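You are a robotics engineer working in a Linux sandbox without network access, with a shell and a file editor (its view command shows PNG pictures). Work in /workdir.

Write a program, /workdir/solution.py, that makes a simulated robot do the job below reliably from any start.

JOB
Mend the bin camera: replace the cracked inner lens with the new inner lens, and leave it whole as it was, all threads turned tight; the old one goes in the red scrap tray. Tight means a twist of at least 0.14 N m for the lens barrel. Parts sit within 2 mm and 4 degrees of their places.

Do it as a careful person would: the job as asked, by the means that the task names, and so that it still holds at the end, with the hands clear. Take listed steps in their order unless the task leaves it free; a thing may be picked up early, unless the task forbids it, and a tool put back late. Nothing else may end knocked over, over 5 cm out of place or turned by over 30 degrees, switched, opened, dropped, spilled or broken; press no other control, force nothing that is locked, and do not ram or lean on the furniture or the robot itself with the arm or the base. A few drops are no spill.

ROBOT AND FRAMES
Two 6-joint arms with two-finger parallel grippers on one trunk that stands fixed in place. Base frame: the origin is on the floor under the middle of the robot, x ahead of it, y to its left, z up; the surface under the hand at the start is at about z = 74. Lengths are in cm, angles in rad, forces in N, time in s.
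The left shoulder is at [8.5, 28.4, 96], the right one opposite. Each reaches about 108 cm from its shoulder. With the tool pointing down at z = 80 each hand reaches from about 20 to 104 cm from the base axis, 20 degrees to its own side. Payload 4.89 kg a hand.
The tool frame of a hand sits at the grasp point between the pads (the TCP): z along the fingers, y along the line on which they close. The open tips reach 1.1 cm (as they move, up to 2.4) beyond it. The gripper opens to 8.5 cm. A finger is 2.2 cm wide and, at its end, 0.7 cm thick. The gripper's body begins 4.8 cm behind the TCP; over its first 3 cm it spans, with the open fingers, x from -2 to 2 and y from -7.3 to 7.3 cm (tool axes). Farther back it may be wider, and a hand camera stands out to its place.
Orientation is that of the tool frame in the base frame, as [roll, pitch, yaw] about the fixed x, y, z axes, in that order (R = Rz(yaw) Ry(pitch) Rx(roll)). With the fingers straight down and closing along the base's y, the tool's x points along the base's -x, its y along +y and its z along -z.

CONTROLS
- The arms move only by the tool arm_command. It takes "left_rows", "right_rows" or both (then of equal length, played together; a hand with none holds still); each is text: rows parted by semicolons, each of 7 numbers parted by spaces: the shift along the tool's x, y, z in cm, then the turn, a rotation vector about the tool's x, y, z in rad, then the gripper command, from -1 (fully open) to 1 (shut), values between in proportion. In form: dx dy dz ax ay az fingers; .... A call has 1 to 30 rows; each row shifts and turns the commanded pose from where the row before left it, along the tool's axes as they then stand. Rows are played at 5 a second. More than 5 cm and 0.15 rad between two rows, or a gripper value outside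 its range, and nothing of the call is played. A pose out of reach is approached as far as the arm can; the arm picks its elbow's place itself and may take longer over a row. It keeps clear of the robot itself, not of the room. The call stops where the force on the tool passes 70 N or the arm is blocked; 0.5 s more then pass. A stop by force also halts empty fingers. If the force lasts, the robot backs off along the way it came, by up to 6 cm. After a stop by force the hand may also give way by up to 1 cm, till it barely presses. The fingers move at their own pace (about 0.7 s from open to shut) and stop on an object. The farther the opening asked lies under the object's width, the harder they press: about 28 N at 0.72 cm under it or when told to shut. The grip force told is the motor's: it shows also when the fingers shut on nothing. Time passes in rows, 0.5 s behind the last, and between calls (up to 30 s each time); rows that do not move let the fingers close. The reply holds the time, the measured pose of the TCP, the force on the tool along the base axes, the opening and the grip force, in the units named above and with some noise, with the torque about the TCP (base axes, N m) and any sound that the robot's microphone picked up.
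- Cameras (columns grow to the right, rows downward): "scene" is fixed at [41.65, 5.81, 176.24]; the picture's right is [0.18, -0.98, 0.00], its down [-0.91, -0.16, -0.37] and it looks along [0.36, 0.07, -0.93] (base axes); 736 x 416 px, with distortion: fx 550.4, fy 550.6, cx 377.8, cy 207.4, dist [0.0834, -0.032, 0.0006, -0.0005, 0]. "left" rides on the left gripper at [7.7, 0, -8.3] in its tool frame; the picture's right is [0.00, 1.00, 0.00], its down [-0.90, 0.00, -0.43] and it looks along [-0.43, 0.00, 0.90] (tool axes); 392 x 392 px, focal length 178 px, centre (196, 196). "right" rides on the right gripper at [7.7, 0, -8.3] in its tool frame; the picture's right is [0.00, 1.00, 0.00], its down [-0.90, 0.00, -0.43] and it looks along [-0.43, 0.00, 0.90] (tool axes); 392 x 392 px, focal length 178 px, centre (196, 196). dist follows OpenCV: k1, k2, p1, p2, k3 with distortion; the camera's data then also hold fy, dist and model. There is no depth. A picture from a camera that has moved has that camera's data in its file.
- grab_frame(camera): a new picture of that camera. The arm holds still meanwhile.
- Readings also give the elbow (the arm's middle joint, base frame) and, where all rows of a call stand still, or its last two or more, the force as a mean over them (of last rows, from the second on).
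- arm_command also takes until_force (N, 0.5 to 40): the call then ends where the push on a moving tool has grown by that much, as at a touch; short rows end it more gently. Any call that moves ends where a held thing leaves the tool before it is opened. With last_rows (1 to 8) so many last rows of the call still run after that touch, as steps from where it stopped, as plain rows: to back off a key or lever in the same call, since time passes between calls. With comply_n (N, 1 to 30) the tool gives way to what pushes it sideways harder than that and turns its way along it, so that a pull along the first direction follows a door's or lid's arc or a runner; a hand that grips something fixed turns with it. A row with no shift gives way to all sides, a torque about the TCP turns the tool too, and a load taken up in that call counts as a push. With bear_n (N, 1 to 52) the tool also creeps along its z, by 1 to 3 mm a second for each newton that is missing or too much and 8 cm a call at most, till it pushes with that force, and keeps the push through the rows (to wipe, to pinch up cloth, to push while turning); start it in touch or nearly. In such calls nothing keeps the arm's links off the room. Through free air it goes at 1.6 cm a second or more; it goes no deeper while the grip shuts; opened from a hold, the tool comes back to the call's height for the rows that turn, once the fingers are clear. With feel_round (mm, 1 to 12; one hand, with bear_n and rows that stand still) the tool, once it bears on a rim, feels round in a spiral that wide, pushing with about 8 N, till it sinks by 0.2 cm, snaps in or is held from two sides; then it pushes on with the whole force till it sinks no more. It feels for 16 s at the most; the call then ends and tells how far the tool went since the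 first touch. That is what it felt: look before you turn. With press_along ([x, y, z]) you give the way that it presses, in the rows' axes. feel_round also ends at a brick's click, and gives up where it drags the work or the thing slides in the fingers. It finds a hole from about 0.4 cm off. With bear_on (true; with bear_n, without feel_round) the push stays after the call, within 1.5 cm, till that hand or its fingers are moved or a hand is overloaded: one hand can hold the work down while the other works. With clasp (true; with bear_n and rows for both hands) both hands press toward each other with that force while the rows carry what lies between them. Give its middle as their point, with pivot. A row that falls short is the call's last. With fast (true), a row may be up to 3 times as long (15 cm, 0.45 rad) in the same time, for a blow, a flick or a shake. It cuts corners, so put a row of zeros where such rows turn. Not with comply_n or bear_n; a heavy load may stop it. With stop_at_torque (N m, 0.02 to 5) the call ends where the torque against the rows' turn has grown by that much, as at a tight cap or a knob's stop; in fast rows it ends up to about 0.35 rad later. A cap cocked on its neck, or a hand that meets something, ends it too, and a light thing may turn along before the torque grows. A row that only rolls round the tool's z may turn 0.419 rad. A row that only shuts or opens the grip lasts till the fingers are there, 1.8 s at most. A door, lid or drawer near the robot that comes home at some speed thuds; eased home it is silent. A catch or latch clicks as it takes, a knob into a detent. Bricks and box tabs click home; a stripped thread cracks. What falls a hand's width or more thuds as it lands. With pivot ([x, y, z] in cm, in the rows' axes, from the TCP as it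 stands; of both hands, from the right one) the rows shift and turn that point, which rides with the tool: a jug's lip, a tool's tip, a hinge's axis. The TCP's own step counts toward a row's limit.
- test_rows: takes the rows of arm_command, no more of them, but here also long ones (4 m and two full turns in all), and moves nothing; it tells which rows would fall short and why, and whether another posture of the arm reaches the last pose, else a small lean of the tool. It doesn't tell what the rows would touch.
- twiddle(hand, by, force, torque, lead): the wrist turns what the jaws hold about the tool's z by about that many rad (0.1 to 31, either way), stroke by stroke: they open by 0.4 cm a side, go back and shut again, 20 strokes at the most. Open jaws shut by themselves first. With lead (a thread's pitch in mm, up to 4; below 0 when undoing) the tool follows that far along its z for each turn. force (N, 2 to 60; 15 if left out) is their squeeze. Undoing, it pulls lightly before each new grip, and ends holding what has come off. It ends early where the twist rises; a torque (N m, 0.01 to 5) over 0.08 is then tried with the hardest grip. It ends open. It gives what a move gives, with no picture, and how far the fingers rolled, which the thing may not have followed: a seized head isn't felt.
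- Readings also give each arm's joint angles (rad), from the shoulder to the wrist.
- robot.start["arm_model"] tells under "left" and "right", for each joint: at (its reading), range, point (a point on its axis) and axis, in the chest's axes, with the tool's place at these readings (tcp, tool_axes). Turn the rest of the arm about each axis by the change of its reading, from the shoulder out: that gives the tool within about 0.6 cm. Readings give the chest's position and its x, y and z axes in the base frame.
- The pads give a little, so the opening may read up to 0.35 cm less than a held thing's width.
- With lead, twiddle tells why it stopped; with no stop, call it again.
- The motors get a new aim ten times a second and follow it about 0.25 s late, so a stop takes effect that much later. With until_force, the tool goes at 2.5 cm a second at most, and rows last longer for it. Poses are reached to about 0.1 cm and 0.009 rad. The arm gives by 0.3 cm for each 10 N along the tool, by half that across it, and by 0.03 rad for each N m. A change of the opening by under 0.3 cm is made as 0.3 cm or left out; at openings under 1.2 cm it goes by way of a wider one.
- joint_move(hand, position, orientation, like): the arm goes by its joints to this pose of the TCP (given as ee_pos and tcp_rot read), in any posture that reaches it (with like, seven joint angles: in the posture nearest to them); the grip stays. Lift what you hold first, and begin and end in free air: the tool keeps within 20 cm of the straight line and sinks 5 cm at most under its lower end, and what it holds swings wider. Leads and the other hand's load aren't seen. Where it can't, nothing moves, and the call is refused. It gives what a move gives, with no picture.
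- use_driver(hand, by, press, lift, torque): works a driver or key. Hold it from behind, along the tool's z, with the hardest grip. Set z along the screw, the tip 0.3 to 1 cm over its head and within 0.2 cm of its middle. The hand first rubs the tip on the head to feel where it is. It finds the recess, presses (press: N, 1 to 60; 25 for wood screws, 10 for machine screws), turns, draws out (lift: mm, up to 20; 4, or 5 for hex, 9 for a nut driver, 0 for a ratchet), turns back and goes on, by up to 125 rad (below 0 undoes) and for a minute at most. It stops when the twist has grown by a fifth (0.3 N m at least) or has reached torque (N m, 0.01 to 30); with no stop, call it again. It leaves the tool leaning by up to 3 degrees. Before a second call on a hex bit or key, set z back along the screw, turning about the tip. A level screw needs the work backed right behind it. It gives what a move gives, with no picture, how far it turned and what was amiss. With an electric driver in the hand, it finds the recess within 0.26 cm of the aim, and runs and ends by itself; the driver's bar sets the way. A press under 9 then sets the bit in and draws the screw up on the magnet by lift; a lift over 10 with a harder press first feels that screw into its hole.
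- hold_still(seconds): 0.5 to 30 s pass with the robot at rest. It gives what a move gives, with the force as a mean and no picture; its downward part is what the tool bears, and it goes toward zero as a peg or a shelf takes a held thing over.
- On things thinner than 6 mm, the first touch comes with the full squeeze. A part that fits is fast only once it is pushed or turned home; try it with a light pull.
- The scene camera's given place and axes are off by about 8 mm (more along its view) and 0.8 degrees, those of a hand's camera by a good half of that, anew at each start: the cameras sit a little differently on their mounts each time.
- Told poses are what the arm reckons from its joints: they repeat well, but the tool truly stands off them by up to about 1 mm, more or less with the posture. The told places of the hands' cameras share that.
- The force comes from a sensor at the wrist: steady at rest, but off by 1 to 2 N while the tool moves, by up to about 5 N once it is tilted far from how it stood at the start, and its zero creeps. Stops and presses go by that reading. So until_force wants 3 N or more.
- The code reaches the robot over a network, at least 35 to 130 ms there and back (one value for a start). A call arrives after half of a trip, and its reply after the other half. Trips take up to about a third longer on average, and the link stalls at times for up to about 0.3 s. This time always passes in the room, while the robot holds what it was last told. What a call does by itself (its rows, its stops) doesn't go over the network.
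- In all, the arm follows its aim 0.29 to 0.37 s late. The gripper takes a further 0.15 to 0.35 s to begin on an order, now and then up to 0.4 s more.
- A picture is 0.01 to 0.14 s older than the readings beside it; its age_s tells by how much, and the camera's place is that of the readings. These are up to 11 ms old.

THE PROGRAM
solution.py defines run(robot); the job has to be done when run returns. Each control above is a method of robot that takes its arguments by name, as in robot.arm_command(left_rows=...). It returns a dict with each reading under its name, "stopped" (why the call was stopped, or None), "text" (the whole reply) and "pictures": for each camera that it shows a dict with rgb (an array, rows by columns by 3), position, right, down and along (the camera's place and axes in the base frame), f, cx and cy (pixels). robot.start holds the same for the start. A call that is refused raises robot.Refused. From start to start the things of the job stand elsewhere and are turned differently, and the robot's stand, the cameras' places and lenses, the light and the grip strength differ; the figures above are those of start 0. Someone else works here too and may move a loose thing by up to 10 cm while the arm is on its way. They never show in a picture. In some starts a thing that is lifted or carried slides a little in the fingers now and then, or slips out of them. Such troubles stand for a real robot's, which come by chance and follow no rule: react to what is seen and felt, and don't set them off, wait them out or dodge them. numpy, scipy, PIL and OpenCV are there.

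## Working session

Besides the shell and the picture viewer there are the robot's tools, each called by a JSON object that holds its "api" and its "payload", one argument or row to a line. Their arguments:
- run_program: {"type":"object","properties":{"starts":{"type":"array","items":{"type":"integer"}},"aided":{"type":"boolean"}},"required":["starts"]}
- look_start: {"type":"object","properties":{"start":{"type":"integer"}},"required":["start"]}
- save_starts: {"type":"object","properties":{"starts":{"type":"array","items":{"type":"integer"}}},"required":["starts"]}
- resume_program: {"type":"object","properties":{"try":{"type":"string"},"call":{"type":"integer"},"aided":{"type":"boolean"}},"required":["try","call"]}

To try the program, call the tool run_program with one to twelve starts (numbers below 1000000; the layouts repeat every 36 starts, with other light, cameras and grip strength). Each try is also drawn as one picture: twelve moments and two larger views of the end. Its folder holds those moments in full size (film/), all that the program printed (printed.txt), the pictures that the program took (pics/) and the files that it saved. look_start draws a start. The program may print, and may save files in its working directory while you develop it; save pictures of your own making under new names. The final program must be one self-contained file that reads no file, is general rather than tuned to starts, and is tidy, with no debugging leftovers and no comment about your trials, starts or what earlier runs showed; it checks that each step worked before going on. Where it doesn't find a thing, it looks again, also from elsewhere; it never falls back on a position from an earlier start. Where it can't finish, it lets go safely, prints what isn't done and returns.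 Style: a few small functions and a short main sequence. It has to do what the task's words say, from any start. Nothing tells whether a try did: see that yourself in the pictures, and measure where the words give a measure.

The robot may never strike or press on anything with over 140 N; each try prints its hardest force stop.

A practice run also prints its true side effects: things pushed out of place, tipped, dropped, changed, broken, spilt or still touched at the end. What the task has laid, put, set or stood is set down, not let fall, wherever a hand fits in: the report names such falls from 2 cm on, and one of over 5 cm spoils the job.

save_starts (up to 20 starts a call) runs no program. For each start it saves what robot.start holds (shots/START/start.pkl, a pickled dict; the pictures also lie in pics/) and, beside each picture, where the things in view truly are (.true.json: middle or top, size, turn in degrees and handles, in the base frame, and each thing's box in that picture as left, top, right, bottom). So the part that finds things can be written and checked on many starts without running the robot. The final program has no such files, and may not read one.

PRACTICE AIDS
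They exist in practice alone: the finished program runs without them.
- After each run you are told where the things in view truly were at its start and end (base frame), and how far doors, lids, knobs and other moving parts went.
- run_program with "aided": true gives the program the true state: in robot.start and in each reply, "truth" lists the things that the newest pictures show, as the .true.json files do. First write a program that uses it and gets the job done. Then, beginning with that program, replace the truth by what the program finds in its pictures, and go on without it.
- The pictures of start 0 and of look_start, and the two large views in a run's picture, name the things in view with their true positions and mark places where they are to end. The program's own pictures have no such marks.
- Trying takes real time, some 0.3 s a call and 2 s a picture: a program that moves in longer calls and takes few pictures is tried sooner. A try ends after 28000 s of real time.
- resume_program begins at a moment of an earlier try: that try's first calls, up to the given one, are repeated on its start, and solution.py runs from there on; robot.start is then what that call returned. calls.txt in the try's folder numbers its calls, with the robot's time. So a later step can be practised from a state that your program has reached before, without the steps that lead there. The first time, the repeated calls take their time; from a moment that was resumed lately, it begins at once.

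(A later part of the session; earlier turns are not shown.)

```bash
cd /workdir && cat src/a_see.py src/b_move.py
```

```text
"""Mend the bin camera: take off the barrel and the rings under it, scrap the cracked
inner lens, build the stack up again on the new one and screw the barrel tight.

Lengths are in cm, angles in rad. A part's axis runs from its foot to its top.
"""
import cv2
import numpy as np
from scipy import ndimage
from scipy.optimize import least_squares
from scipy.spatial.transform import Rotation

UP = np.array([0.0, 0.0, 1.0])
TABLE = 74.0
TABLE_COLOUR = np.array([0.7, 1.0, 1.0], np.float32)

# Round shapes, as circles: (radius, height over the part's middle).
RING = np.array([(1.8, 0.875), (1.8, -0.425), (1.4, -0.875)])
BARREL = np.array([(2.3, 3.35), (2.3, -3.35)])
MOUTH = np.array([(1.44, 3.4)])
THROAT = np.array([(1.5, 3.4), (1.5, 3.05)])  # the mouth with its depth, through which the filter shows

# The bin camera and the tray, as boxes: half length, half width, height of the top.
PLATE, HOUSING, SOCKET = (10.5, 4.5, TABLE + 0.5), (8.0, 3.0, TABLE + 4.55), (1.9, 1.9, TABLE + 5.8)
TRAY, TRAY_FLOOR = (6.5, 5.0, TABLE + 3.0), TABLE + 0.4
BARREL_HOME, LENS_HOME = TABLE + 8.0, TABLE + 6.2  # the heights of their middles when fitted
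RING_PITCH, THREAD_PITCH = 1.3, 0.1
TIGHT = 0.22  # N m
GOOD_FIT = 1.0  # pixels between an outline and the edges seen

GRASP = 2.05  # the TCP over the middle of an upright part
STROKE = 4.8  # the turn of the wrist in one go
LOW_TILT, HIGH_TILT = -0.61, 0.96  # as far as the hand can lean just over the table
SIDEWAYS = (1.2, -1.2, 1.5, -1.5, 0.9, -0.9)  # turns of the wrist at which a lean keeps the arm off the table

# How strongly a pixel shows each colour, and the levels at which to cut out patches.
COLOURS = {
    "red": (lambda r, g, b: np.minimum(r - g, r - 2 * g + b), [0.15]),
    "yellow": (lambda r, g, b: np.minimum(r, g) - b, [0.22]),
    "green": (lambda r, g, b: g - np.maximum(r, b), [0.15]),
    "blue": (lambda r, g, b: b - np.maximum(r, g), [0.15]),
    "black": (lambda r, g, b: np.minimum(0.6 - (2 * g - r), 0.2) - 3 * np.maximum(np.maximum(r, b) - g - 0.1, 0), [0.1]),
    "hollow": (lambda r, g, b: 0.3 - (r + g + b) / 3, np.arange(0.5, 1.7, 0.1)),
}


class Mishap(Exception):
    """A step did not work out; it may be tried again after a new look."""


class Stuck(Exception):
    """The job cannot be finished."""


# ---------------------------------------------------------------- seeing

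class View:
    """A picture, evened out to the table's colour, with its camera."""

    def __init__(self, picture, mount=np.zeros(6)):
        self.camera, self.mount = picture, mount
        rgb = cv2.GaussianBlur(picture["rgb"].astype(np.float32), (0, 0), 0.8)
        r, g, b = rgb.transpose(2, 0, 1)
        teal = (g > 1.15 * r) & (b > 1.05 * r) & (g > 40)
        tint = np.median(rgb[teal], axis=0) if teal.sum() > 500 else 150 * TABLE_COLOUR
        self.rgb = (rgb / tint * TABLE_COLOUR).astype(np.float32)
        self.bright = self.rgb.max(axis=2)
        r, g, b = self.rgb.transpose(2, 0, 1) / (self.rgb[..., 1] + 1e-3)
        self.table = (r > 0.5) & (r < 0.9) & (abs(b - 1) < 0.11) & (self.bright > 0.35)
        self.paper = (r > 0.92) & (r < 1.25) & (abs(b - 1) < 0.25) & (self.bright > 0.55)

    def frame(self, shift=0.0):
        """The camera's place and axes, set right by the error of its mount."""
        mount = self.mount + shift
        axes = np.array([self.camera[name] for name in ("right", "down", "along")])
        turn = cv2.Rodrigues(mount[3:])[0]
        return self.camera["position"] + mount[:3] @ axes, turn @ axes

    def lens(self):
        cam = self.camera
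        focal = np.array([cam["f"], cam.get("fy", cam["f"])])
        return focal, np.array([cam["cx"], cam["cy"]]) - 0.5, cam.get("dist", np.zeros(5))[:2]

    def project(self, points, shift=0.0):
        (eye, axes), (focal, middle, (k1, k2)) = self.frame(shift), self.lens()
        local = (points - eye) @ axes.T
        flat = local[..., :2] / np.maximum(local[..., 2:], 0.1)
        square = np.minimum((flat ** 2).sum(axis=-1, keepdims=True), 1.0)
        return flat * (1 + k1 * square + k2 * square ** 2) * focal + middle

    def at_height(self, pixels, height):
        """The points at that height which these pixels show."""
        (eye, axes), (focal, middle, (k1, k2)) = self.frame(), self.lens()
        flat = (pixels - middle) / focal
        square = (flat ** 2).sum(axis=-1, keepdims=True)
        rays = flat / (1 + k1 * square + k2 * square ** 2) @ axes[:2] + axes[2]
        return eye + rays * (height - eye[2]) / np.minimum(rays[..., 2:], -0.05)

    def sample(self, image, pixels, outside=0.0):
        spots = np.moveaxis(pixels[..., ::-1], -1, 0)
        return ndimage.map_coordinates(image.astype(np.float32), spots, order=1, cval=outside)

    def strength(self, colour):
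        return COLOURS[colour][0](*self.rgb.transpose(2, 0, 1))

    def patches(self, colour, height, hidden=()):
        """(place, size, hull) of each whole patch of a colour, taken to lie at that height."""
        share = self.strength(colour) / (self.bright + 0.15)
        for points in hidden:
            cv2.fillConvexPoly(share, cv2.convexHull(self.project(points).round().astype(np.int32)), 0)
        if colour == "black":  # bridge the bright band round the barrel
            share = ndimage.grey_closing(share, 7)
        (eye, axes), corner = self.frame(), np.subtract(share.shape[::-1], 1)
        for level in COLOURS[colour][1]:
            mask = ndimage.binary_opening(share > level, np.ones((2, 2))).astype(np.uint8)
            for contour in cv2.findContours(mask, cv2.RETR_LIST, cv2.CHAIN_APPROX_SIMPLE)[0]:
                if cv2.contourArea(contour, oriented=True) < -12 and ((contour > 0) & (contour < corner)).all():
                    middle, sides, _ = cv2.minAreaRect(contour)
                    place = self.at_height(np.array(middle), height)
                    size = (max(sides) + 1) * ((place - eye) @ axes[2]) / self.camera["f"]
                    yield place, size, cv2.convexHull(contour)[:, 0].astype(float)

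    def around(self, mask, hull):
        """The share of a patch's surroundings that lies in the mask."""
        points, normals = round_hull(hull)
        return self.sample(mask, points + 4 * normals).mean()

    def edges(self, colour, hull):
        """Points along a patch's hull where its colour really ends, to a part of a pixel."""
        points, normals = round_hull(hull)
        steps = np.arange(-3.0, 4.1, 0.25)
        rays = points[:, None] + steps[:, None] * normals[:, None]
        profile = self.sample(self.strength(colour), rays, np.nan)
        drop = np.nan_to_num(profile[:, :-4] - profile[:, 4:])
        peak = drop.max(axis=1)
        weight = np.maximum(drop - 0.6 * peak[:, None], 0) + 1e-9
        points = points + normals * (weight @ steps[2:-2] / weight.sum(axis=1))[:, None]
        return points[peak > 0.25 * np.percentile(peak, 75)]


def round_hull(hull, count=64):
    """Evenly spaced points round a convex outline, with their outward normals."""
    loop = np.vstack([hull, hull[:1]])
    length = np.r_[0, np.cumsum(np.linalg.norm(np.diff(loop, axis=0), axis=1))]
    marks = np.linspace(0, length[-1], count, endpoint=False)
    points = np.column_stack([np.interp(marks, length, loop[:, i]) for i in (0, 1)])
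    along = np.roll(points, -2, axis=0) - np.roll(points, 2, axis=0)
    return points, along[:, ::-1] * (1, -1) / (np.linalg.norm(along, axis=1, keepdims=True) + 1e-9)


def across(axis):
    """Two directions at right angles to an axis and to each other."""
    first = np.cross(axis, (0.6, 0.0, 0.8) if abs(axis[2]) < 0.3 else (1.0, 0.0, 0.0))
    first /= np.linalg.norm(first)
    return np.array([first, np.cross(axis, first)])


def solid(shape, centre, axis):
    """Points on the circles of a round shape."""
    angles = np.linspace(0, 2 * np.pi, 48, endpoint=False)
    circle = np.column_stack([np.cos(angles), np.sin(angles)]) @ across(axis)
    return np.vstack([centre + radius * circle + height * axis for radius, height in shape])


def beyond(points, cloud):
    """How far each point lies outside the convex outline of a cloud of points."""
    corners = cloud[cv2.convexHull(cloud.astype(np.float32), returnPoints=False)[:, 0]]
    normals = (np.roll(corners, -1, axis=0) - corners)[:, ::-1] * (1, -1)
    normals /= np.linalg.norm(normals, axis=1, keepdims=True) + 1e-12
    return (points @ normals.T - (corners * normals).sum(axis=1)).max(axis=1)


def gaps(shape, edges, outline, upper):
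    """How far edges lie off a shape's outline. A ring's shaded wall may show its colour or not."""
    if shape is THROAT:
        return np.max([beyond(edges, circle) for circle in np.split(outline, 2)], axis=0)
    whole = beyond(edges, outline)
    return np.clip(0, whole, beyond(edges, outline[upper])) if shape is RING else whole


def fit(sightings, shape, centre, axis, rise=0.0, lean=0.0, mount=0.0):
    """Lay a shape's outline on the edges seen in some views.

    Its place on the level is free; rise, lean and mount tell how unsure its height, its
    axis and the camera's mount are. Gives the miss in pixels, centre, axis and mount error.
    """
    slack = np.r_[5.0, 5.0, rise, lean, lean, mount * np.repeat([0.4, 0.01], 3)]
    free, upper = np.flatnonzero(slack), solid(shape, np.zeros(3), axis)[:, 2] > 0

    def unpack(values):
        change = np.zeros(11)
        change[free] = values * slack[free]
        leaned = axis + change[3:5] @ across(axis)
        return centre + change[:3], leaned / np.linalg.norm(leaned), change[5:]

    def misses(values):
        place, leaned, shift = unpack(values)
        points = solid(shape, place, leaned)
        return np.concatenate([gaps(shape, edges, view.project(points, shift), upper) for view, edges in sightings])

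    best = least_squares(lambda values: np.r_[misses(values), values], np.zeros(len(free)),
                         loss="soft_l1", f_scale=0.5, x_scale="jac", max_nfev=40).x
    return (np.minimum(abs(misses(best)), 3.0).mean(), *unpack(best))


def barrel_axis(sightings, centre, axis):
    """The axis, turned round if need be: the barrel's foot has the wider mouth and a bright band."""
    def shade(points):
        return np.array([view.sample(view.bright, view.project(points)) for view, _ in sightings])

    if abs(axis[2]) > 0.8:
        axis = axis * np.sign(axis[2])
        hole, rim = (np.median(shade(solid([(radius, BARREL[0, 1])], centre, axis))) for radius in (1.0, 1.7))
        return axis if rim > hole + 0.12 else -axis
    ridge, band = centre + BARREL[0, 0] * UP, np.outer(np.linspace(2.0, 3.0, 11), axis)
    return axis if shade(ridge - band).max(axis=1).sum() > shade(ridge + band).max(axis=1).sum() else -axis


# ---------------------------------------------------------------- moving

def attitude(yaw, tilt=0.0):
    """The tool's axes: fingers down, turned by yaw, the camera's side raised by tilt."""
    return Rotation.from_euler("ZY", [yaw, np.pi + tilt]).as_matrix()


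def wrap(angle):
    return (angle + np.pi) % (2 * np.pi) - np.pi


def line(start, goal, step, turn=0.12):
    """Poses from one to another, no more than a step and a turn apart."""
    change = goal - start
    return np.linspace(start, goal, int(max(np.linalg.norm(change[:3]) / step, np.linalg.norm(change[3:]) / turn)) + 2)


class Hand:
    """One arm. Its pose is told as x, y, z, yaw, tilt."""

    def __init__(self, robot, side):
        self.robot, self.side, self.reply = robot, side, robot.start
        self.root = np.array(robot.start["arm_model"][side]["point"][0][:2])
        self.opening, self.mount, self.length = 8.5, np.zeros(6), 81.4
        self.eye = self.rot.T @ (robot.start["pictures"][side]["position"] - self.pos)
        self.at = self.measured(0.0)
        self.aim = self.pos, self.rot

    def read(self, name):
        return np.array(self.reply[f"{self.side}_{name}"], float)

    @property
    def pos(self):
        return self.read("ee_pos")

    @property
    def rot(self):
        return Rotation.from_euler("xyz", self.read("tcp_rot")).as_matrix()

    @property
    def calibrated(self):
        return self.mount.any()

    def measured(self, near_yaw):
        rot = self.rot
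        yaw = near_yaw + wrap(np.arctan2(-rot[0, 1], rot[1, 1]) - near_yaw)
        return np.r_[self.pos, yaw, np.arctan2(rot[2, 0], -rot[2, 2])]

    def bearing(self, place):
        """The yaw at which the wrist is in the middle of its range over this place."""
        return np.arctan2(*(place[:2] - self.root)[::-1])

    def ceiling(self, place, yaw=0.0, tilt=0.0):
        """How high the tool gets over this place; 0 if it is out of reach."""
        along = attitude(yaw, tilt)[:, 2]
        wrist = place[:2] - 24.2 * along[:2] - self.root
        lean = np.arctan2(along[:2] @ wrist / np.linalg.norm(wrist), -along[2])
        span = np.sqrt(max(wrist @ wrist - 13.4 ** 2, 0)) - 10 * np.cos(lean)
        if not 20 < span < self.length:
            return 0.0
        return 96 + np.sqrt(self.length ** 2 - span ** 2) + 10 * np.sin(lean) + 24.2 * along[2]

    def reaches(self, place):
        return self.ceiling(place) > TABLE + 13

    def nearest(self, place, least=lambda spot: 0.0):
        """This place, or the nearest one at its height that the downward tool reaches, and the least height over it."""
        spots = place + np.outer(np.linspace(0, 0.6, 120), np.r_[self.root - place[:2], 0.0])
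        return next((spot for spot in spots if self.ceiling(spot) > max(place[2], least(spot))), place)

    def look(self):
        """A picture, with the camera's place reckoned from the tool's so that both share one error."""
        picture = self.robot.grab_frame(camera=self.side)["pictures"][self.side]
        return View({**picture, "position": self.pos + self.rot @ self.eye}, self.mount)

    def abandon(self, reason):
        """Give up a move, and go on from where the arm really is."""
        self.at, self.aim = self.measured(self.bearing(self.pos)), (self.pos, self.rot)
        raise Mishap(reason)

    def play(self, path, **options):
        rows = []
        for pose in path:
            (pos, rot), self.aim = self.aim, (pose[:3], attitude(*pose[3:]))
            turn = Rotation.from_matrix(rot.T @ self.aim[1]).as_rotvec()
            rows.append([*rot.T @ (pose[:3] - pos), *turn, 1 - self.opening / 4.25])
        text = ";".join(" ".join(f"{value:.6f}" for value in row) for row in rows)
        self.reply = self.robot.arm_command(**{f"{self.side}_rows": text}, **options)
        if "out of reach" in self.reply["text"]:
            self.length -= 0.5
            self.abandon(f"the {self.side} arm fell short of a pose")
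        return self.reply["stopped"]

    def move(self, pos=None, z=None, yaw=None, tilt=None, via=(), step=3.0, turn=0.12, rest=0, **options):
        """Go to a pose, straight or by way of others; what is left out stays. Gives the reason for a stop."""
        start, goal = self.at, self.at.copy()
        for index, value in ((slice(3), pos), (2, z), (3, yaw), (4, tilt)):
            if value is not None:
                goal[index] = value
        change, path = goal - start, [start]
        for pose in (*via, goal, *[goal] * rest):
            path.extend(line(path[-1], pose, step, turn)[1:])
        for first in range(0, len(path), 30):
            stop = self.play(path[first:first + 30], **options)
            if stop:
                weighted = change * (1, 1, 1, 100, 100)
                done = (self.measured(start[3] + change[3] / 2) - start) @ weighted
                self.at = start + change * np.clip(done / (change @ weighted + 1e-9), 0, 1)
                self.aim = self.at[:3], attitude(*self.at[3:])
                return stop
        self.at = goal
        return None

    def fly(self, **goal):
        """A move through free air, after which the commanded pose is checked against the arm's."""
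        stop = self.move(**goal)
        pos, rot = self.aim
        shift, turn = self.pos - pos, Rotation.from_matrix(rot.T @ self.rot).as_rotvec()
        if stop or np.linalg.norm(shift) > 1.5 or np.linalg.norm(turn) > 0.1:
            self.abandon(stop or f"the {self.side} arm is not where it was sent")
        gain = 1.0 if np.linalg.norm(shift) > 0.3 else 0.6
        self.aim = pos + gain * shift, rot @ Rotation.from_rotvec(0.4 * turn).as_matrix()

    def grip(self, opening):
        """Open or shut the fingers; gives the width that they stop at."""
        self.opening = opening
        self.play([self.at, self.at])
        return float(self.read("grip_width"))

    def hull(self):
        """Points that bound the hand and its camera's line of sight, in the tool's axes."""
        half = max(self.opening, 4.6) / 2
        corners = [(x, y, z) for z, xs, ys in (
            (2.3, (-1.1, 1.1), (half, half + 0.8)), (0.0, (-1.4, 1.4), (half + 2.2,)),
            (-1.5, (-2, 2), (half + 4.0,)), (-4.8, (-3, 0, 3), (2, 4, 7.3)),
            (-3.0, (4.5,), (0.5,)), (-6.0, (-5.5, 4.5), (0, 2.5)), (-6.5, (7, 8.6, 10.2), (1.5,)),
            (-12.0, (-5, 0, 5), (0, 4.5)), (-18.0, (-5, 5), (0, 4.5)), (-24.0, (-7, 7), (0, 7)),
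        ) for x in xs for y in ys]
        return np.vstack([corners, np.multiply(corners, (1, -1, 1))])
```

```bash
cd /workdir && cat src/c_bench.py
```

```text
# ---------------------------------------------------------------- the bench

class Part:
    """A round loose part, and where it was last seen."""

    def __init__(self, name, colour, shape=RING):
        self.name, self.colour, self.shape = name, colour, shape
        self.radius, self.half = shape[0]
        self.slide = 1.2 + 0.7 * self.half  # the room to leave under it, as it may slide in the fingers
        self.centre, self.axis = None, UP
        self.known = True  # whether the way it lies is known
        self.fitted = False  # whether it is in its place on the camera
        self.hold = None  # its centre and axis in the tool's axes, while it is held

    @property
    def upright(self):
        """Whether it is known to stand flat on its foot; a part that may lean on something never is."""
        return self.known and np.array_equal(self.axis, UP)

    @property
    def looks(self):
        """The colour and shape to look for; a standing barrel is best told by its mouth."""
        if self.shape is BARREL and self.upright:
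            return ("red", THROAT) if self.fitted else ("hollow", MOUTH)
        return self.colour, self.shape

    @property
    def top(self):
        return self.centre[2] + self.drop(-self.axis)

    def drop(self, axis):
        """How far it reaches below its centre with its axis lying so."""
        return -solid(self.shape, np.zeros(3), axis)[:, 2].min()


def box_gap(points, centre, yaw, half):
    """How far points on the level lie outside a box."""
    turn = np.array([[np.cos(yaw), -np.sin(yaw)], [np.sin(yaw), np.cos(yaw)]])
    return np.linalg.norm(np.maximum(abs((points - centre[:2]) @ turn) - half[:2], 0), axis=-1)


def box_points(centre, yaw, half, height, count=9):
    """Points round the edge of a box at that height."""
    side = np.linspace(-1, 1, count)
    unit = np.array([p for s in side for p in ((s, -1), (s, 1), (-1, s), (1, s))]) * half[:2]
    turn = np.array([[np.cos(yaw), np.sin(yaw)], [-np.sin(yaw), np.cos(yaw)]])
    return np.column_stack([centre[:2] + unit @ turn, np.full(len(unit), height)])


class Bench:
    """What stands where: the camera, the tray, the parts, and where the table is bare."""

    CELLS = np.moveaxis(np.mgrid[25:130, -80:81], 0, -1).astype(float)

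    def __init__(self, parts):
        self.parts = parts
        self.body = self.tray = None  # each a centre and a yaw
        self.bare = np.zeros(self.CELLS.shape[:2], bool)
        self.depth = None

    def note(self, view):
        """Add the bare table in a view to the map, and work out how deep the rest is."""
        spots = np.dstack([self.CELLS, np.full(self.bare.shape, TABLE)])
        seen = view.sample(view.table, view.project(spots)) > 0.99
        distance = np.linalg.norm(view.frame()[0] - spots[seen].mean(axis=0)) if seen.any() else 0
        self.bare |= ndimage.minimum_filter(seen, 1 + 2 * int(distance / 45))
        clear = self.bare.copy()
        for centre, yaw, size in self.boxes():
            clear |= box_gap(self.CELLS, centre, yaw, size) < (3 if size[0] > 5 else 0.7)
        labels = ndimage.label(~clear)[0]
        clear |= np.bincount(labels.ravel())[labels] < 28
        self.depth = ndimage.distance_transform_edt(~clear) - ndimage.distance_transform_edt(clear)

    def boxes(self, without=None):
        found = [(*self.body, size) for size in (PLATE, HOUSING, SOCKET) if self.body]
        if self.tray:
            found.append((*self.tray, (*TRAY[:2], TRAY_FLOOR)))
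            found += [(post, 0, (0.5, 0.5, TRAY[2])) for post in box_points(*self.tray, TRAY, TRAY[2])]
        for part in self.parts:
            if part is not without and part.centre is not None and part.hold is None:
                reach = part.radius if part.upright else np.hypot(part.radius, part.half)
                found.append((part.centre, 0, (reach, reach, part.top)))
        return found

    def unknown(self, points):
        """How deep points lie in the ground that was never seen bare."""
        cells = np.moveaxis(points - self.CELLS[0, 0], -1, 0)
        return ndimage.map_coordinates(self.depth, cells, order=1, cval=10.0)

    def height(self, points, margin, without=None):
        """The height of what stands at these points or within the margin of them."""
        top = TABLE + np.clip(3 * (self.unknown(points) + margin), 0, 27)
        for centre, yaw, size in self.boxes(without):
            top = np.where(box_gap(points, centre, yaw, size) < margin, np.maximum(top, size[2]), top)
        return top

    def support(self, place):
        """The height of the flat top under a place."""
        tops = [size[2] for size in (PLATE, HOUSING) if box_gap(place[:2], *self.body, size) == 0]
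        if self.tray and box_gap(place[:2], *self.tray, TRAY) == 0:
            tops.append(TRAY_FLOOR)
        return max(tops, default=TABLE)

    def on_camera(self, part, within):
        """Whether a part is so near the socket's axis, and higher than the housing."""
        return np.linalg.norm(part.centre[:2] - self.body[0]) < within and part.top > HOUSING[2]

    def lie(self, part, sightings, unsure):
        """How a part lies, by its outlines; with nothing to lean on, flat is likeliest. Gives what fit gives."""
        tries = []
        for guess in (UP, -UP, *(np.array([np.cos(a), np.sin(a), 0]) for a in np.arange(6) * np.pi / 3)):
            free = miss, centre, axis, _ = fit(sightings, part.shape, part.centre, guess, 3.0, 0.4, unsure)
            tries.append((miss + 0.25 + 0.3 * min(abs(centre[2] - part.drop(axis) - self.support(centre)), 0.6), free))
            if guess[2] and self.height(centre[None, :2], part.radius + 1.3, part)[0] == TABLE:
                flat = fit(sightings, part.shape, np.r_[centre[:2], TABLE + part.half], guess, mount=unsure)
                tries.append((flat[0], flat))
        miss, centre, axis, mount = min(tries, key=lambda entry: entry[0] - 0.03 * entry[1][2][2])[1]
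        return miss, centre, barrel_axis(sightings, centre, axis) if part.shape is BARREL else axis, mount

    def headroom(self, hull, place, yaw, tilt=0.0, margin=1.5, without=None):
        """The least height of the tool over this place at which the hull clears everything."""
        points = hull @ attitude(yaw, tilt).T
        return np.max(self.height(place[:2] + points[:, :2], margin, without) - points[:, 2])

    def squeeze(self, hull, place, yaw, tilt=0.0, without=None):
        """How badly the hull fits in at this pose; 0 if there is room all round."""
        return sum(weight * np.clip(self.headroom(hull, place, yaw, tilt, margin, without) - place[2], 0, 3)
                   for margin, weight in ((0.1, 9), (0.8, 3), (2.0, 1), (3.5, 0.3)))

    def spot(self, hands, part, room):
        """A bare place near the camera and off the table's edge that these hands reach, with room all round."""
        gap = -self.depth
        for centre, yaw, size in self.boxes(part):
            gap = np.minimum(gap, box_gap(self.CELLS, centre, yaw, size))
        inward = self.CELLS[..., 0] - np.percentile(self.CELLS[self.bare, 0], 1)
        cost = (np.linalg.norm(self.CELLS - self.body[0] + (12, 0), axis=-1)
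                + 6 * np.maximum(room - gap, 0) + 2 * np.maximum(24 - inward, 0))
        for index in np.argsort(cost, axis=None):
            cell = self.CELLS.reshape(-1, 2)[index]
            if all(hand.ceiling(cell) > TABLE + 28 for hand in hands):
                return cell
        raise Stuck("there is no room to put a part down")


def find_body(views):
    """The bin camera's centre and yaw: a red mouth over a dark box on the bare table."""
    best, found = 1.2, None
    for view in views:
        dark = ~view.table & (view.bright < 0.8)
        for place, size, hull in view.patches("red", BARREL_HOME + MOUTH[0, 1]):
            for yaw in np.arange(0, np.pi, 0.04) if 1.5 < size < 4.2 else ():
                top = [box_points(place, yaw, (6.5, 1.5), HOUSING[2]), box_points(place, yaw, (9.7, 3.7), PLATE[2])]
                rim = [box_points(place, yaw, np.add(PLATE, gap), TABLE) for gap in (1.0, 2.5)]
                score = (view.sample(dark, view.project(np.vstack(top))).mean()
                         + view.sample(view.table, view.project(np.vstack(rim))).mean())
                if score > best:
                    best, found = score, (place[:2], yaw)
    return found


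def find_tray(view):
    """The red tray's centre and yaw, if it is seen whole."""
    for _, size, hull in view.patches("red", TRAY[2]):
        if 10 < size < 20:
            rim = view.at_height(hull, TRAY[2])[:, :2].astype(np.float32)
            centre, sides, turn = cv2.minAreaRect(rim)
            if 11 < max(sides) < 17 and 8.5 < min(sides) < 14:
                return np.array(centre), np.radians(turn + 90 * (sides[1] > sides[0]))
    return None
```

```bash
cd /workdir && cat src/d_job.py
```

```text
# ---------------------------------------------------------------- the job

class Job:
    """One hand works at a time, while the other waits at its side."""

    def __init__(self, robot):
        self.robot = robot
        self.hands = [Hand(robot, "left"), Hand(robot, "right")]
        self.hand = self.main = self.hands[0]
        self.barrel = Part("lens barrel", "black", BARREL)
        self.old, self.new = Part("cracked lens", "blue"), Part("new lens", "blue")
        self.rings = [Part("iris ring", "yellow"), Part("outer lens", "green"), Part("light filter", "red")]
        self.bench = Bench([self.barrel, self.old, self.new, *self.rings])

    # Getting about

    def nearer(self, place):
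        return min(self.hands, key=lambda hand: np.linalg.norm(hand.root - place[:2]))

    def use(self, place, wanted=None):
        """Work on with the wanted hand if it reaches the place, else with the nearer one."""
        wanted = wanted or self.main
        chosen = wanted if wanted.reaches(place) else self.nearer(place)
        self.park([hand for hand in self.hands if hand is not chosen])
        self.hand = chosen
        return chosen

    def park(self, hands):
        for self.hand in hands:
            place = np.r_[self.hand.root + (39, 6 * np.sign(self.hand.root[1])), TABLE + 31]
            if np.linalg.norm(self.hand.at[:3] - place) > 1:
                self.travel(place, 0.0)

    def travel(self, place, yaw, tilt=0.0, load=None):
        """Go up, across and down to a place, or to as near over it as is clear. A load is kept low."""
        hand, hull = self.hand, self.hand.hull()
        way = line(hand.at, np.r_[place, yaw, tilt], 2.5)
        room, ride, slope = 1.5, 7.5, 0.0
        if load:
            hull = np.vstack([hull, solid(load.shape, *load.hold)])
            room, ride, slope = load.slide, load.slide + 2.0, 3.0
            way[1:-1, 2] = way[:, 2].min()
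        needs = np.array([self.bench.headroom(hull, pose, *pose[3:]) + room for pose in way])
        needs[-1] = end = max(needs[-1], place[2])
        if np.linalg.norm(way[-1, :2] - way[0, :2]) > 5:
            needs = np.maximum(needs, TABLE + ride + hull[:, 2].max())
        for row, pose in enumerate(way):
            apart = np.maximum(abs(np.arange(len(way)) - row) - 1, 0)
            pose[2] = max(pose[2], min(max(needs - slope * apart), hand.ceiling(pose, *pose[3:])))
        if way[0, 2] > hand.at[2] + 0.1:
            hand.fly(z=way[0, 2], step=1.5)
        hand.fly(pos=way[-1, :3], yaw=yaw, tilt=tilt, via=way[1:-1], step=4.0)
        if end < way[-1, 2] - 0.1:
            hand.fly(z=end)

    # Finding things

    def look(self, place=None, turn=0.0):
        """A picture by the working hand, from where it is or from as near a place as it can turn round."""
        hand, hull = self.hand, self.hand.hull()
        if place is not None:
            place = hand.nearest(place, lambda spot: max(self.bench.headroom(hull, spot, yaw) for yaw in range(6)))
            self.travel(place, hand.bearing(place) + turn)
        view = hand.look()
        self.bench.note(view)
        return view

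    def views(self, near=None):
        """Pictures from more and more places, for finding what is missing."""
        lookouts = [np.array([x, y]) for x in (75.0, 50.0) for y in (0.0, 30.0, -30.0)]
        for place in [near, None, *lookouts][near is None:]:
            if place is None:
                self.park(self.hands)
                yield View(self.robot.grab_frame(camera="scene")["pictures"]["scene"])
                continue
            for turn in (0.0, 2.1, -2.1):
                self.use(place)
                yield self.look(np.r_[place[:2], TABLE + 22], turn)

    def sight(self, view, part, within=15.0):
        """Where the patch that is most likely the part puts it, and its outline; or None."""
        (colour, shape), bench = part.looks, self.bench
        middle = part.centre + shape[:, 1].mean() * part.axis
        small, large = 2 * shape[0, 0], np.hypot(2 * shape[0, 0], np.ptp(shape[:, 1]))
        hidden = [solid(1.2 * twin.shape, twin.centre, twin.axis) for twin in bench.parts
                  if twin is not part and twin.colour == part.colour and twin.centre is not None]
        if colour == "black":
            hidden += [np.vstack([box_points(*bench.body, np.add(size, 0.3), size[2]) for size in (PLATE, HOUSING)])]
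        best = within, None
        for place, size, hull in view.patches(colour, middle[2], hidden):
            away = np.linalg.norm(place - middle)
            if not 0.7 * small < size < (1.3 if part.known else 2.0) * large:
                continue
            if away > 2 and (view.around(view.paper, hull) > 0.6 or bench.unknown(place[None, :2])[0] > 5
                             or part is not self.old and bench.support(place) == TRAY_FLOOR):
                continue
            cost = away + 2 * abs(size - np.clip(size, small, large))
            if away > 2 and not part.known:
                cost += 0.4 * within * view.around(~view.table, hull)
            if cost < best[0]:
                best = cost, (place - middle + part.centre, (view, view.edges(colour, hull)))
        return best[1]

    def locate(self, view, part, within=15.0, tolerance=GOOD_FIT):
        """Whether a view shows the part lying the way it did; if so, its place is noted."""
        seen = self.sight(view, part, within)
        if not seen:
            return False
        miss, centre, _, _ = fit([seen[1]], part.looks[1], seen[0], part.axis)
        if miss < tolerance:
            part.centre = centre
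        return miss < tolerance

    def recheck(self, part):
        """Look at a part again; gives how far it is from its known place."""
        before = part.centre
        if self.locate(self.look(), part):
            return np.linalg.norm(part.centre - before)
        part.known = False
        return np.inf

    def circle(self, part, heights):
        """The part's outlines from all round, with the tool so high over its middle; none if it hides."""
        sightings = []
        self.hand.grip(8.5)
        for turn, height in zip((0.0, 2.1, -2.1, 0.0), heights):
            if height < heights[0] and not sightings:
                break
            seen = self.sight(self.look(part.centre + height * UP, turn), part)
            if seen:
                part.centre = seen[0]
                sightings.append(seen[1])
        return sightings if len(sightings) >= len(heights) - 1 else []

    def calibrate(self, part):
        """Find how the hand's camera sits on its mount, and just where an upright part stands."""
        sightings = self.circle(part, np.array([8.0, 3.0, 3.0, 0.0]) + GRASP)
        if sightings:
            miss, centre, _, mount = fit(sightings, part.looks[1], part.centre, UP, mount=1.0)
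            if miss < 0.7 * GOOD_FIT:
                part.centre, self.hand.mount = centre, self.hand.mount + mount
                return
        part.known = False
        raise Mishap(f"the {part.name} is not to be seen clearly")

    def examine(self, part):
        """Look at a part from all round, from high up and then from near, to tell how it lies."""
        hand = self.use(part.centre)
        for height in np.array([14.0, 4.0]) + 2 * part.half:
            sightings = self.circle(part, [height] * 3)
            if not sightings:
                return
            miss, part.centre, part.axis, mount = self.bench.lie(part, sightings, not hand.calibrated)
        if miss < GOOD_FIT * (1.6 if part is self.barrel else 1):
            part.known, hand.mount = True, hand.mount + mount

    def study(self, part):
        """Search for a part, beginning where it was last, till it is known how it lies."""
        part.known = part.fitted = False
        last = np.r_[part.centre[:2], TABLE + part.radius]
        for view in self.views(last):
            part.centre = last
            seen = self.sight(view, part, 200.0)
            if seen:
                part.centre = seen[0]
                self.examine(part)
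            if part.known:
                return
        raise Stuck(f"the {part.name} is nowhere to be seen")

    def survey(self):
        """Find the camera, the tray and the new lens."""
        bench = self.bench
        views = [View(self.robot.start["pictures"][camera]) for camera in ("left", "right", "scene")]
        for view in views:
            bench.note(view)
        bench.body = find_body(views) or first(find_body([view]) for view in self.views())
        if not bench.body:
            raise Stuck("the bin camera is nowhere to be seen")
        self.main = self.nearer(bench.body[0])
        self.use(bench.body[0])
        views.insert(0, self.look(np.r_[bench.body[0] - (8, 0), TABLE + 26]))
        bench.body = find_body(views[:1]) or bench.body
        for part in (self.old, *self.rings, self.barrel):
            part.centre, part.known, part.fitted = self.home(part), True, True
        bench.tray = first(map(find_tray, views))
        self.new.centre = np.r_[bench.body[0], TABLE + self.new.half]
        if not any(self.locate(view, self.new, 60.0, 0.2 * GOOD_FIT) for view in views):
            self.study(self.new)
        self.use(bench.body[0])
        self.calibrate(self.barrel)
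        self.set_axis(self.barrel.centre[:2])

    def set_axis(self, place):
        """Take this place for the axis of the camera's socket and of all that is fitted on it."""
        self.bench.body = place, self.bench.body[1]
        for part in self.bench.parts:
            if part.fitted:
                part.centre = self.home(part)

    def home(self, part):
        """Where a part's centre belongs."""
        level = self.rings.index(part) + 1 if part in self.rings else 0
        return np.r_[self.bench.body[0], BARREL_HOME if part is self.barrel else LENS_HOME + level * RING_PITCH]

    # Handling

    def roomiest(self, poses, part=None):
        """Of some (place, yaw, tilt, dislike), the pose in reach that leaves the hand most room."""
        hand, hull = self.hand, self.hand.hull()
        poses = [pose for pose in poses if hand.ceiling(*pose[:3]) > pose[0][2] + 7
                 and abs(pose[1] - hand.bearing(pose[0])) < 2.9]
        if not poses:
            raise Stuck("a part lies out of reach")
        return min(poses, key=lambda pose: self.bench.squeeze(hull, *pose[:3], part) + pose[3])[:3]

    def grasp(self, part):
        """The place, yaw and tilt at which to take a part, if may be so that it can be stood up."""
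        bearing, lying = self.hand.bearing(part.centre), abs(part.axis[2]) < 0.7
        if lying:  # across it, or else by its ends
            toward = np.arctan2(-part.axis[1], -part.axis[0]) - bearing
            ways = [(wrap(toward + n * np.pi / 2), 0.0, dislike) for n, dislike in enumerate((0, 3, 1, 3))]
        else:
            ways = [(turn, 0.0, 0.03 * abs(turn) + 2 * (part.axis[2] < 0)) for turn in np.linspace(-2.8, 2.8, 29)]
            ways += [(turn, LOW_TILT, 0.0) for turn in SIDEWAYS if part.axis[2] < 0]
        if self.hand.ceiling(part.centre) < TABLE + 16:  # far off, the hand has to lean outward
            ways += [(turn, np.sign(abs(turn) - 1) * tilt, 4 + tilt)
                     for turn in (-2.8, -2.4, -0.5, 0.0, 0.5, 2.4, 2.8) for tilt in (0.15, 0.3, 0.45, 0.6)]
        poses = []
        for turn, tilt, dislike in ways:
            axes, point, depth = attitude(bearing + turn, tilt), part.centre, 1.1 if tilt else 1.7 if lying else GRASP
            if lying and part is self.barrel and abs(axes[:, 1] @ part.axis) < 0.3:
                point, depth = point + 1.8 * part.axis, 1.1
            place = point - depth * axes[:, 2]
            place[2] = max(place[2], part.centre[2] - part.drop(part.axis) + 2.8)
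            poses.append((place, bearing + turn, tilt, dislike))
        return self.roomiest(poses, part)

    def approach(self, part, wanted):
        """Bring a hand's open fingers round a part, following it if it is moved."""
        for _ in range(4):
            if not part.upright:
                self.study(part)
            hand = self.use(part.centre, wanted)
            if part.upright and not hand.calibrated:
                self.calibrate(part)
            hand.grip(2 * part.radius + 2.8)
            place, yaw, tilt = self.grasp(part)
            if part is self.barrel and abs(attitude(yaw)[:, 1] @ part.axis) > 0.3:
                hand.grip(8.5)
            offset = place - part.centre
            self.travel(hand.nearest(place + 4 * UP), yaw)
            if part.upright and self.recheck(part) > 1.0:
                continue
            self.travel(part.centre + offset + 3 * UP, yaw, tilt)
            if hand.move(pos=part.centre + offset, step=0.5, until_force=5):
                part.known = False
            elif tilt or not part.upright or not 0.8 < self.recheck(part) < np.inf:
                return hand.fly(pos=part.centre + offset)
            hand.fly(z=hand.at[2] + 5)
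        raise Mishap(f"the {part.name} could not be got between the fingers")

    def close_on(self, part):
        """Shut the fingers and note how the part sits in them."""
        hand, square = self.hand, part.upright and not self.hand.at[4]
        width = hand.grip(0.0)
        if width < 1.2 or square and (abs(width - 2 * part.radius) > 0.4 or self.recheck(part) > 1.0):
            part.known = False
            raise Mishap(f"the fingers missed the {part.name}")
        part.hold, part.fitted = (hand.rot.T @ (part.centre - hand.pos), hand.rot.T @ part.axis), False

    def check_hold(self, part):
        """See how the held part sits: one that has slid down seems to have come nearer the camera."""
        hand, hold = self.hand, part.hold[0]
        self.check_grip(part)
        part.centre = hand.pos + hand.rot @ hold
        if self.recheck(part) > 0.8:
            raise Mishap(f"the {part.name} has slid too far in the fingers")
        seen = hand.rot.T @ (part.centre - hand.pos)
        hold[2] += (seen[0] - hold[0]) * (hold[2] - part.half - hand.eye[2]) / (hand.eye[0] - seen[0])

    def check_grip(self, part):
        if self.hand.read("grip_width") < 1.2:
            raise Mishap(f"the {part.name} slipped out")

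    def let_go(self, part):
        hand = self.hand
        part.centre, part.axis, part.hold = hand.pos + hand.rot @ part.hold[0], hand.rot @ part.hold[1], None
        hand.grip(min(max(2 * part.radius, hand.read("grip_width")) + 2.0, 8.5))

    def put_down(self, part, place, tilt=0.0):
        """Set the held part down there by touch, with the hand at that tilt."""
        hand, support = self.hand, self.bench.support(place)
        poses = []
        for turn in SIDEWAYS if tilt or not part.upright else (0.0, *SIDEWAYS):
            offset, axis = (attitude(hand.bearing(place) + turn, tilt) @ vector for vector in part.hold)
            goal = np.r_[place, support + part.drop(axis)] - offset
            poses.append((goal, hand.bearing(place) + turn, tilt, 0.01 * len(poses)))
        goal, yaw, _ = self.roomiest(poses)
        self.travel(goal + part.slide * UP, yaw, 0.0, part)
        if tilt:
            self.travel(goal + part.slide * UP, yaw, tilt, part)
        touched = hand.move(z=goal[2] - 0.6, step=0.2, until_force=3)
        self.check_grip(part)
        part.known = bool(part.upright and not tilt and touched and abs(hand.pos[2] - goal[2]) < 1.0)
        self.let_go(part)
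        if part.known:
            part.centre[2], part.axis = support + part.half, UP
            self.recheck(part)
        hand.fly(z=hand.at[2] + 2 * part.half + 2)
        if tilt:
            hand.fly(tilt=0.0)

    def fetch(self, part, wanted, upright=True):
        """Get a part into the wanted hand, standing it up and handing it over by way of the table."""
        for _ in range(8):
            self.approach(part, wanted)
            self.close_on(part)
            tilt, (x, y, z) = self.hand.at[4], part.hold[1]
            if self.hand is wanted and (part.upright and not tilt or not upright):
                return
            if upright and not part.upright and abs(y) < 0.35 and -0.7 < np.arctan2(x, -z) < 2.7:
                tilt = np.clip(np.arctan2(x, -z), LOW_TILT, HIGH_TILT + 0.35 * (part is self.barrel and not tilt))
            room = 7 if part.upright and not tilt else 15
            self.put_down(part, self.bench.spot([self.hand, wanted], part, room), tilt)
        raise Stuck(f"the {part.name} cannot be stood upright")

    def set_aside(self, part):
        if part.hold is None:
            self.fetch(part, self.main)
        self.put_down(part, self.bench.spot([self.main], part, 7))

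    def lower_on(self, part, goal, yaw):
        """Lower the held part over the camera till it bears at the goal, feeling round if it does not."""
        hand, axes = self.hand, attitude(yaw)
        clear, step = (6.7, 0.25) if part is self.barrel else (0.9, 0.1)
        self.travel(goal - axes @ part.hold[0] + clear * UP, yaw, 0.0, part)
        for dx, dy in ((0, 0), (1, 0), (-1, 0), (0, 1), (0, -1), (2, 0), (-2, 0)):
            self.check_hold(part)
            aim = goal + axes @ ((0.1 * dx, 0.1 * dy, 0) - part.hold[0])
            hand.fly(pos=(*aim[:2], hand.at[2]))
            hand.fly(z=aim[2] + clear, step=0.5)
            if hand.move(z=aim[2] - 0.5, step=step, until_force=4) and hand.pos[2] < aim[2] + 0.15:
                return self.check_grip(part)
            hand.fly(z=aim[2] + clear + 0.4, step=0.5)
        raise Mishap(f"the {part.name} does not go into its place")

    # The steps

    def unscrew(self):
        barrel, home = self.barrel, self.home(self.barrel)
        hand = self.use(home)
        start, end = hand.bearing(home) + np.array([-STROKE, STROKE]) / 2
        hand.grip(7.4)
        self.travel(home + (GRASP + 4) * UP, start)
        if hand.move(pos=home + GRASP * UP, step=0.5, until_force=5):
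            raise Mishap("something is in the way round the barrel")
        for stroke in range(10):
            if abs(hand.grip(0.0) - 2 * barrel.radius) > 0.4:
                raise Mishap("the fingers missed the barrel")
            hand.move(yaw=end, turn=0.4 if stroke else 0.12, stop_at_torque=0.25 if stroke else 0.5)
            z = hand.at[2]
            if stroke >= 4 and not hand.move(z=z + 0.5, step=0.1, until_force=5):
                barrel.hold, barrel.fitted = (GRASP * UP, -UP), False
                hand.fly(z=min(z + 8, hand.ceiling(home)), step=1.0)
                return self.check_hold(barrel)
            hand.move(z=z)
            hand.grip(5.6)
            hand.fly(yaw=start, turn=0.4)
            hand.fly(pos=(*home[:2], min(z + THREAD_PITCH * STROKE / (2 * np.pi), home[2] + GRASP + 0.45)))
        raise Mishap("the barrel does not come off")

    def take_off_barrel(self):
        if self.barrel.fitted:
            self.unscrew()
        if self.bench.on_camera(self.barrel, 9):
            self.set_aside(self.barrel)

    def take_off_rings(self):
        if self.rings[-1].fitted:
            self.use(self.bench.body[0])
            self.calibrate(self.rings[-1])
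            self.set_axis((self.rings[-1].centre[:2] + self.bench.body[0]) / 2)
        for ring in reversed(self.rings):
            if self.bench.on_camera(ring, 9):
                self.set_aside(ring)

    def scrap(self):
        """Lay the cracked lens in the tray."""
        bench, lens = self.bench, self.old
        bench.tray = bench.tray or first(map(find_tray, self.views()))
        if not bench.tray:
            raise Stuck("the scrap tray is nowhere to be seen")
        self.fetch(lens, self.main if self.main.reaches(bench.tray[0]) else self.nearer(bench.tray[0]), False)
        for _ in range(4):
            before = bench.tray[0]
            self.travel(self.hand.nearest(np.r_[before, TABLE + 14]), self.hand.bearing(before), 0.0, lens)
            bench.tray = find_tray(self.look())
            if not bench.tray or not self.hand.reaches(bench.tray[0]):
                raise Mishap("the scrap tray has been moved")
            if np.linalg.norm(bench.tray[0] - before) < 2:
                break
        self.put_down(lens, bench.tray[0])
        view = self.look(np.r_[bench.tray[0], TABLE + 14])
        bench.tray, seen = find_tray(view), self.sight(view, lens)
        if not (bench.tray and seen and box_gap(seen[0][:2], *bench.tray, np.add(TRAY, -1.5)) == 0):
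            lens.known = False
            raise Mishap("the cracked lens is not in the tray")

    def seat(self, ring):
        self.fetch(ring, self.main)
        home = self.home(ring)
        self.lower_on(ring, home, self.main.bearing(home))
        self.let_go(ring)
        ring.centre, ring.axis = home, UP
        ring.known = ring.fitted = self.recheck(ring) < 0.2
        if not ring.fitted:
            raise Mishap(f"the {ring.name} is not in its seat")

    def screw_on(self):
        barrel, home, hand = self.barrel, self.home(self.barrel), self.main
        start, end = hand.bearing(home) + np.array([STROKE, -STROKE]) / 2
        self.fetch(barrel, hand)
        self.lower_on(barrel, home + 0.5 * UP, start)
        self.let_go(barrel)
        barrel.centre, barrel.axis, barrel.fitted = home + 0.4 * UP, UP, True
        for _ in range(9):
            idle = hand.read("moment")[2]
            hand.grip(0.0)
            hand.move(z=hand.at[2] - 0.08)
            if hand.move(yaw=end, turn=0.2, stop_at_torque=0.1):
                break
            hand.grip(5.6)
            hand.fly(yaw=start, turn=0.4)
            hand.fly(pos=(*home[:2], hand.at[2]))
        for _ in range(12):
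            if hand.read("moment")[2] - idle > TIGHT:
                break
            hand.move(yaw=hand.at[3] - 0.05, rest=2)
        twist = hand.read("moment")[2] - idle
        hand.grip(7.0)
        barrel.centre = home
        if twist < TIGHT or self.recheck(barrel) > 0.3:
            raise Mishap("the barrel is not home and tight")

    def build(self):
        """Fit what is missing of the stack, from the bottom up, and then the barrel."""
        self.take_off_barrel()
        for ring in (self.new, *self.rings):
            if not ring.fitted:
                self.seat(ring)
        self.screw_on()

    # When things go wrong

    def free_hand(self):
        """Set down what is still held; note as lost what is not."""
        hand = self.hand
        for part in self.bench.parts:
            if part.hold is not None:
                part.known = False
                if hand.grip(0.0) > 1.2:
                    self.put_down(part, self.bench.spot([hand], part, 7), hand.at[4])
                else:
                    self.let_go(part)
        hand.grip(max(hand.opening, 6.5))
        hand.fly(z=min(hand.at[2] + 5, max(hand.ceiling(hand.at, *hand.at[3:]), hand.at[2])))

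    def in_place(self, part):
        """Whether a part is in its place on the camera, as seen from two sides."""
        home = self.home(part)
        hand = self.use(home)
        for turn in (1.4, -1.4):
            part.centre, part.axis, part.known = home, UP, True
            part.fitted = True
            self.travel(hand.nearest(home + (2 * part.half + 3) * UP), hand.bearing(home) + turn)
            if self.recheck(part) > (0.8 if part is self.barrel else 0.2):
                part.known = part.fitted = False
                return False
        part.centre = home
        return True

    def take_stock(self):
        """From the top of the stack down, see what is still in place and where the rest has got to."""
        for part in (self.barrel, *self.rings[::-1], self.old, self.new):
            if (part.fitted or not part.known and self.bench.on_camera(part, 2)) and self.in_place(part):
                return
            if not part.known:
                self.study(part)
            if self.bench.on_camera(part, 3):
                return

    def persist(self, step):
        """Do a step; after a mishap, set things straight and try it again."""
        trouble = None
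        for _ in range(10):
            try:
                if trouble:
                    self.free_hand()
                if trouble and self.main.calibrated:
                    self.take_stock()
                return step()
            except Mishap as mishap:
                trouble = mishap
        raise Stuck(str(trouble))

    def withdraw(self):
        for _ in range(3):
            try:
                self.free_hand()
                return self.park(self.hands)
            except (Mishap, Stuck, self.robot.Refused) as reason:
                print(f"The hands are not clear yet: {reason}.")


def first(found):
    return next(filter(None, found), None)


def run(robot):
    job = Job(robot)
    steps = [("finding the parts", job.survey),
             ("taking off the barrel", job.take_off_barrel),
             ("taking off the rings", job.take_off_rings),
             ("scrapping the cracked lens", job.scrap),
             ("fitting the new lens, the rings and the barrel", job.build)]
    try:
        while steps:
            job.persist(steps[0][1])
            steps.pop(0)
        print("The new lens is fitted, the barrel is tight and the cracked lens is in the tray.")
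    except (Stuck, robot.Refused) as reason:
        print(f"Stopped: {reason}. Not done: {'; '.join(name for name, _ in steps)}.")
    job.withdraw()
```

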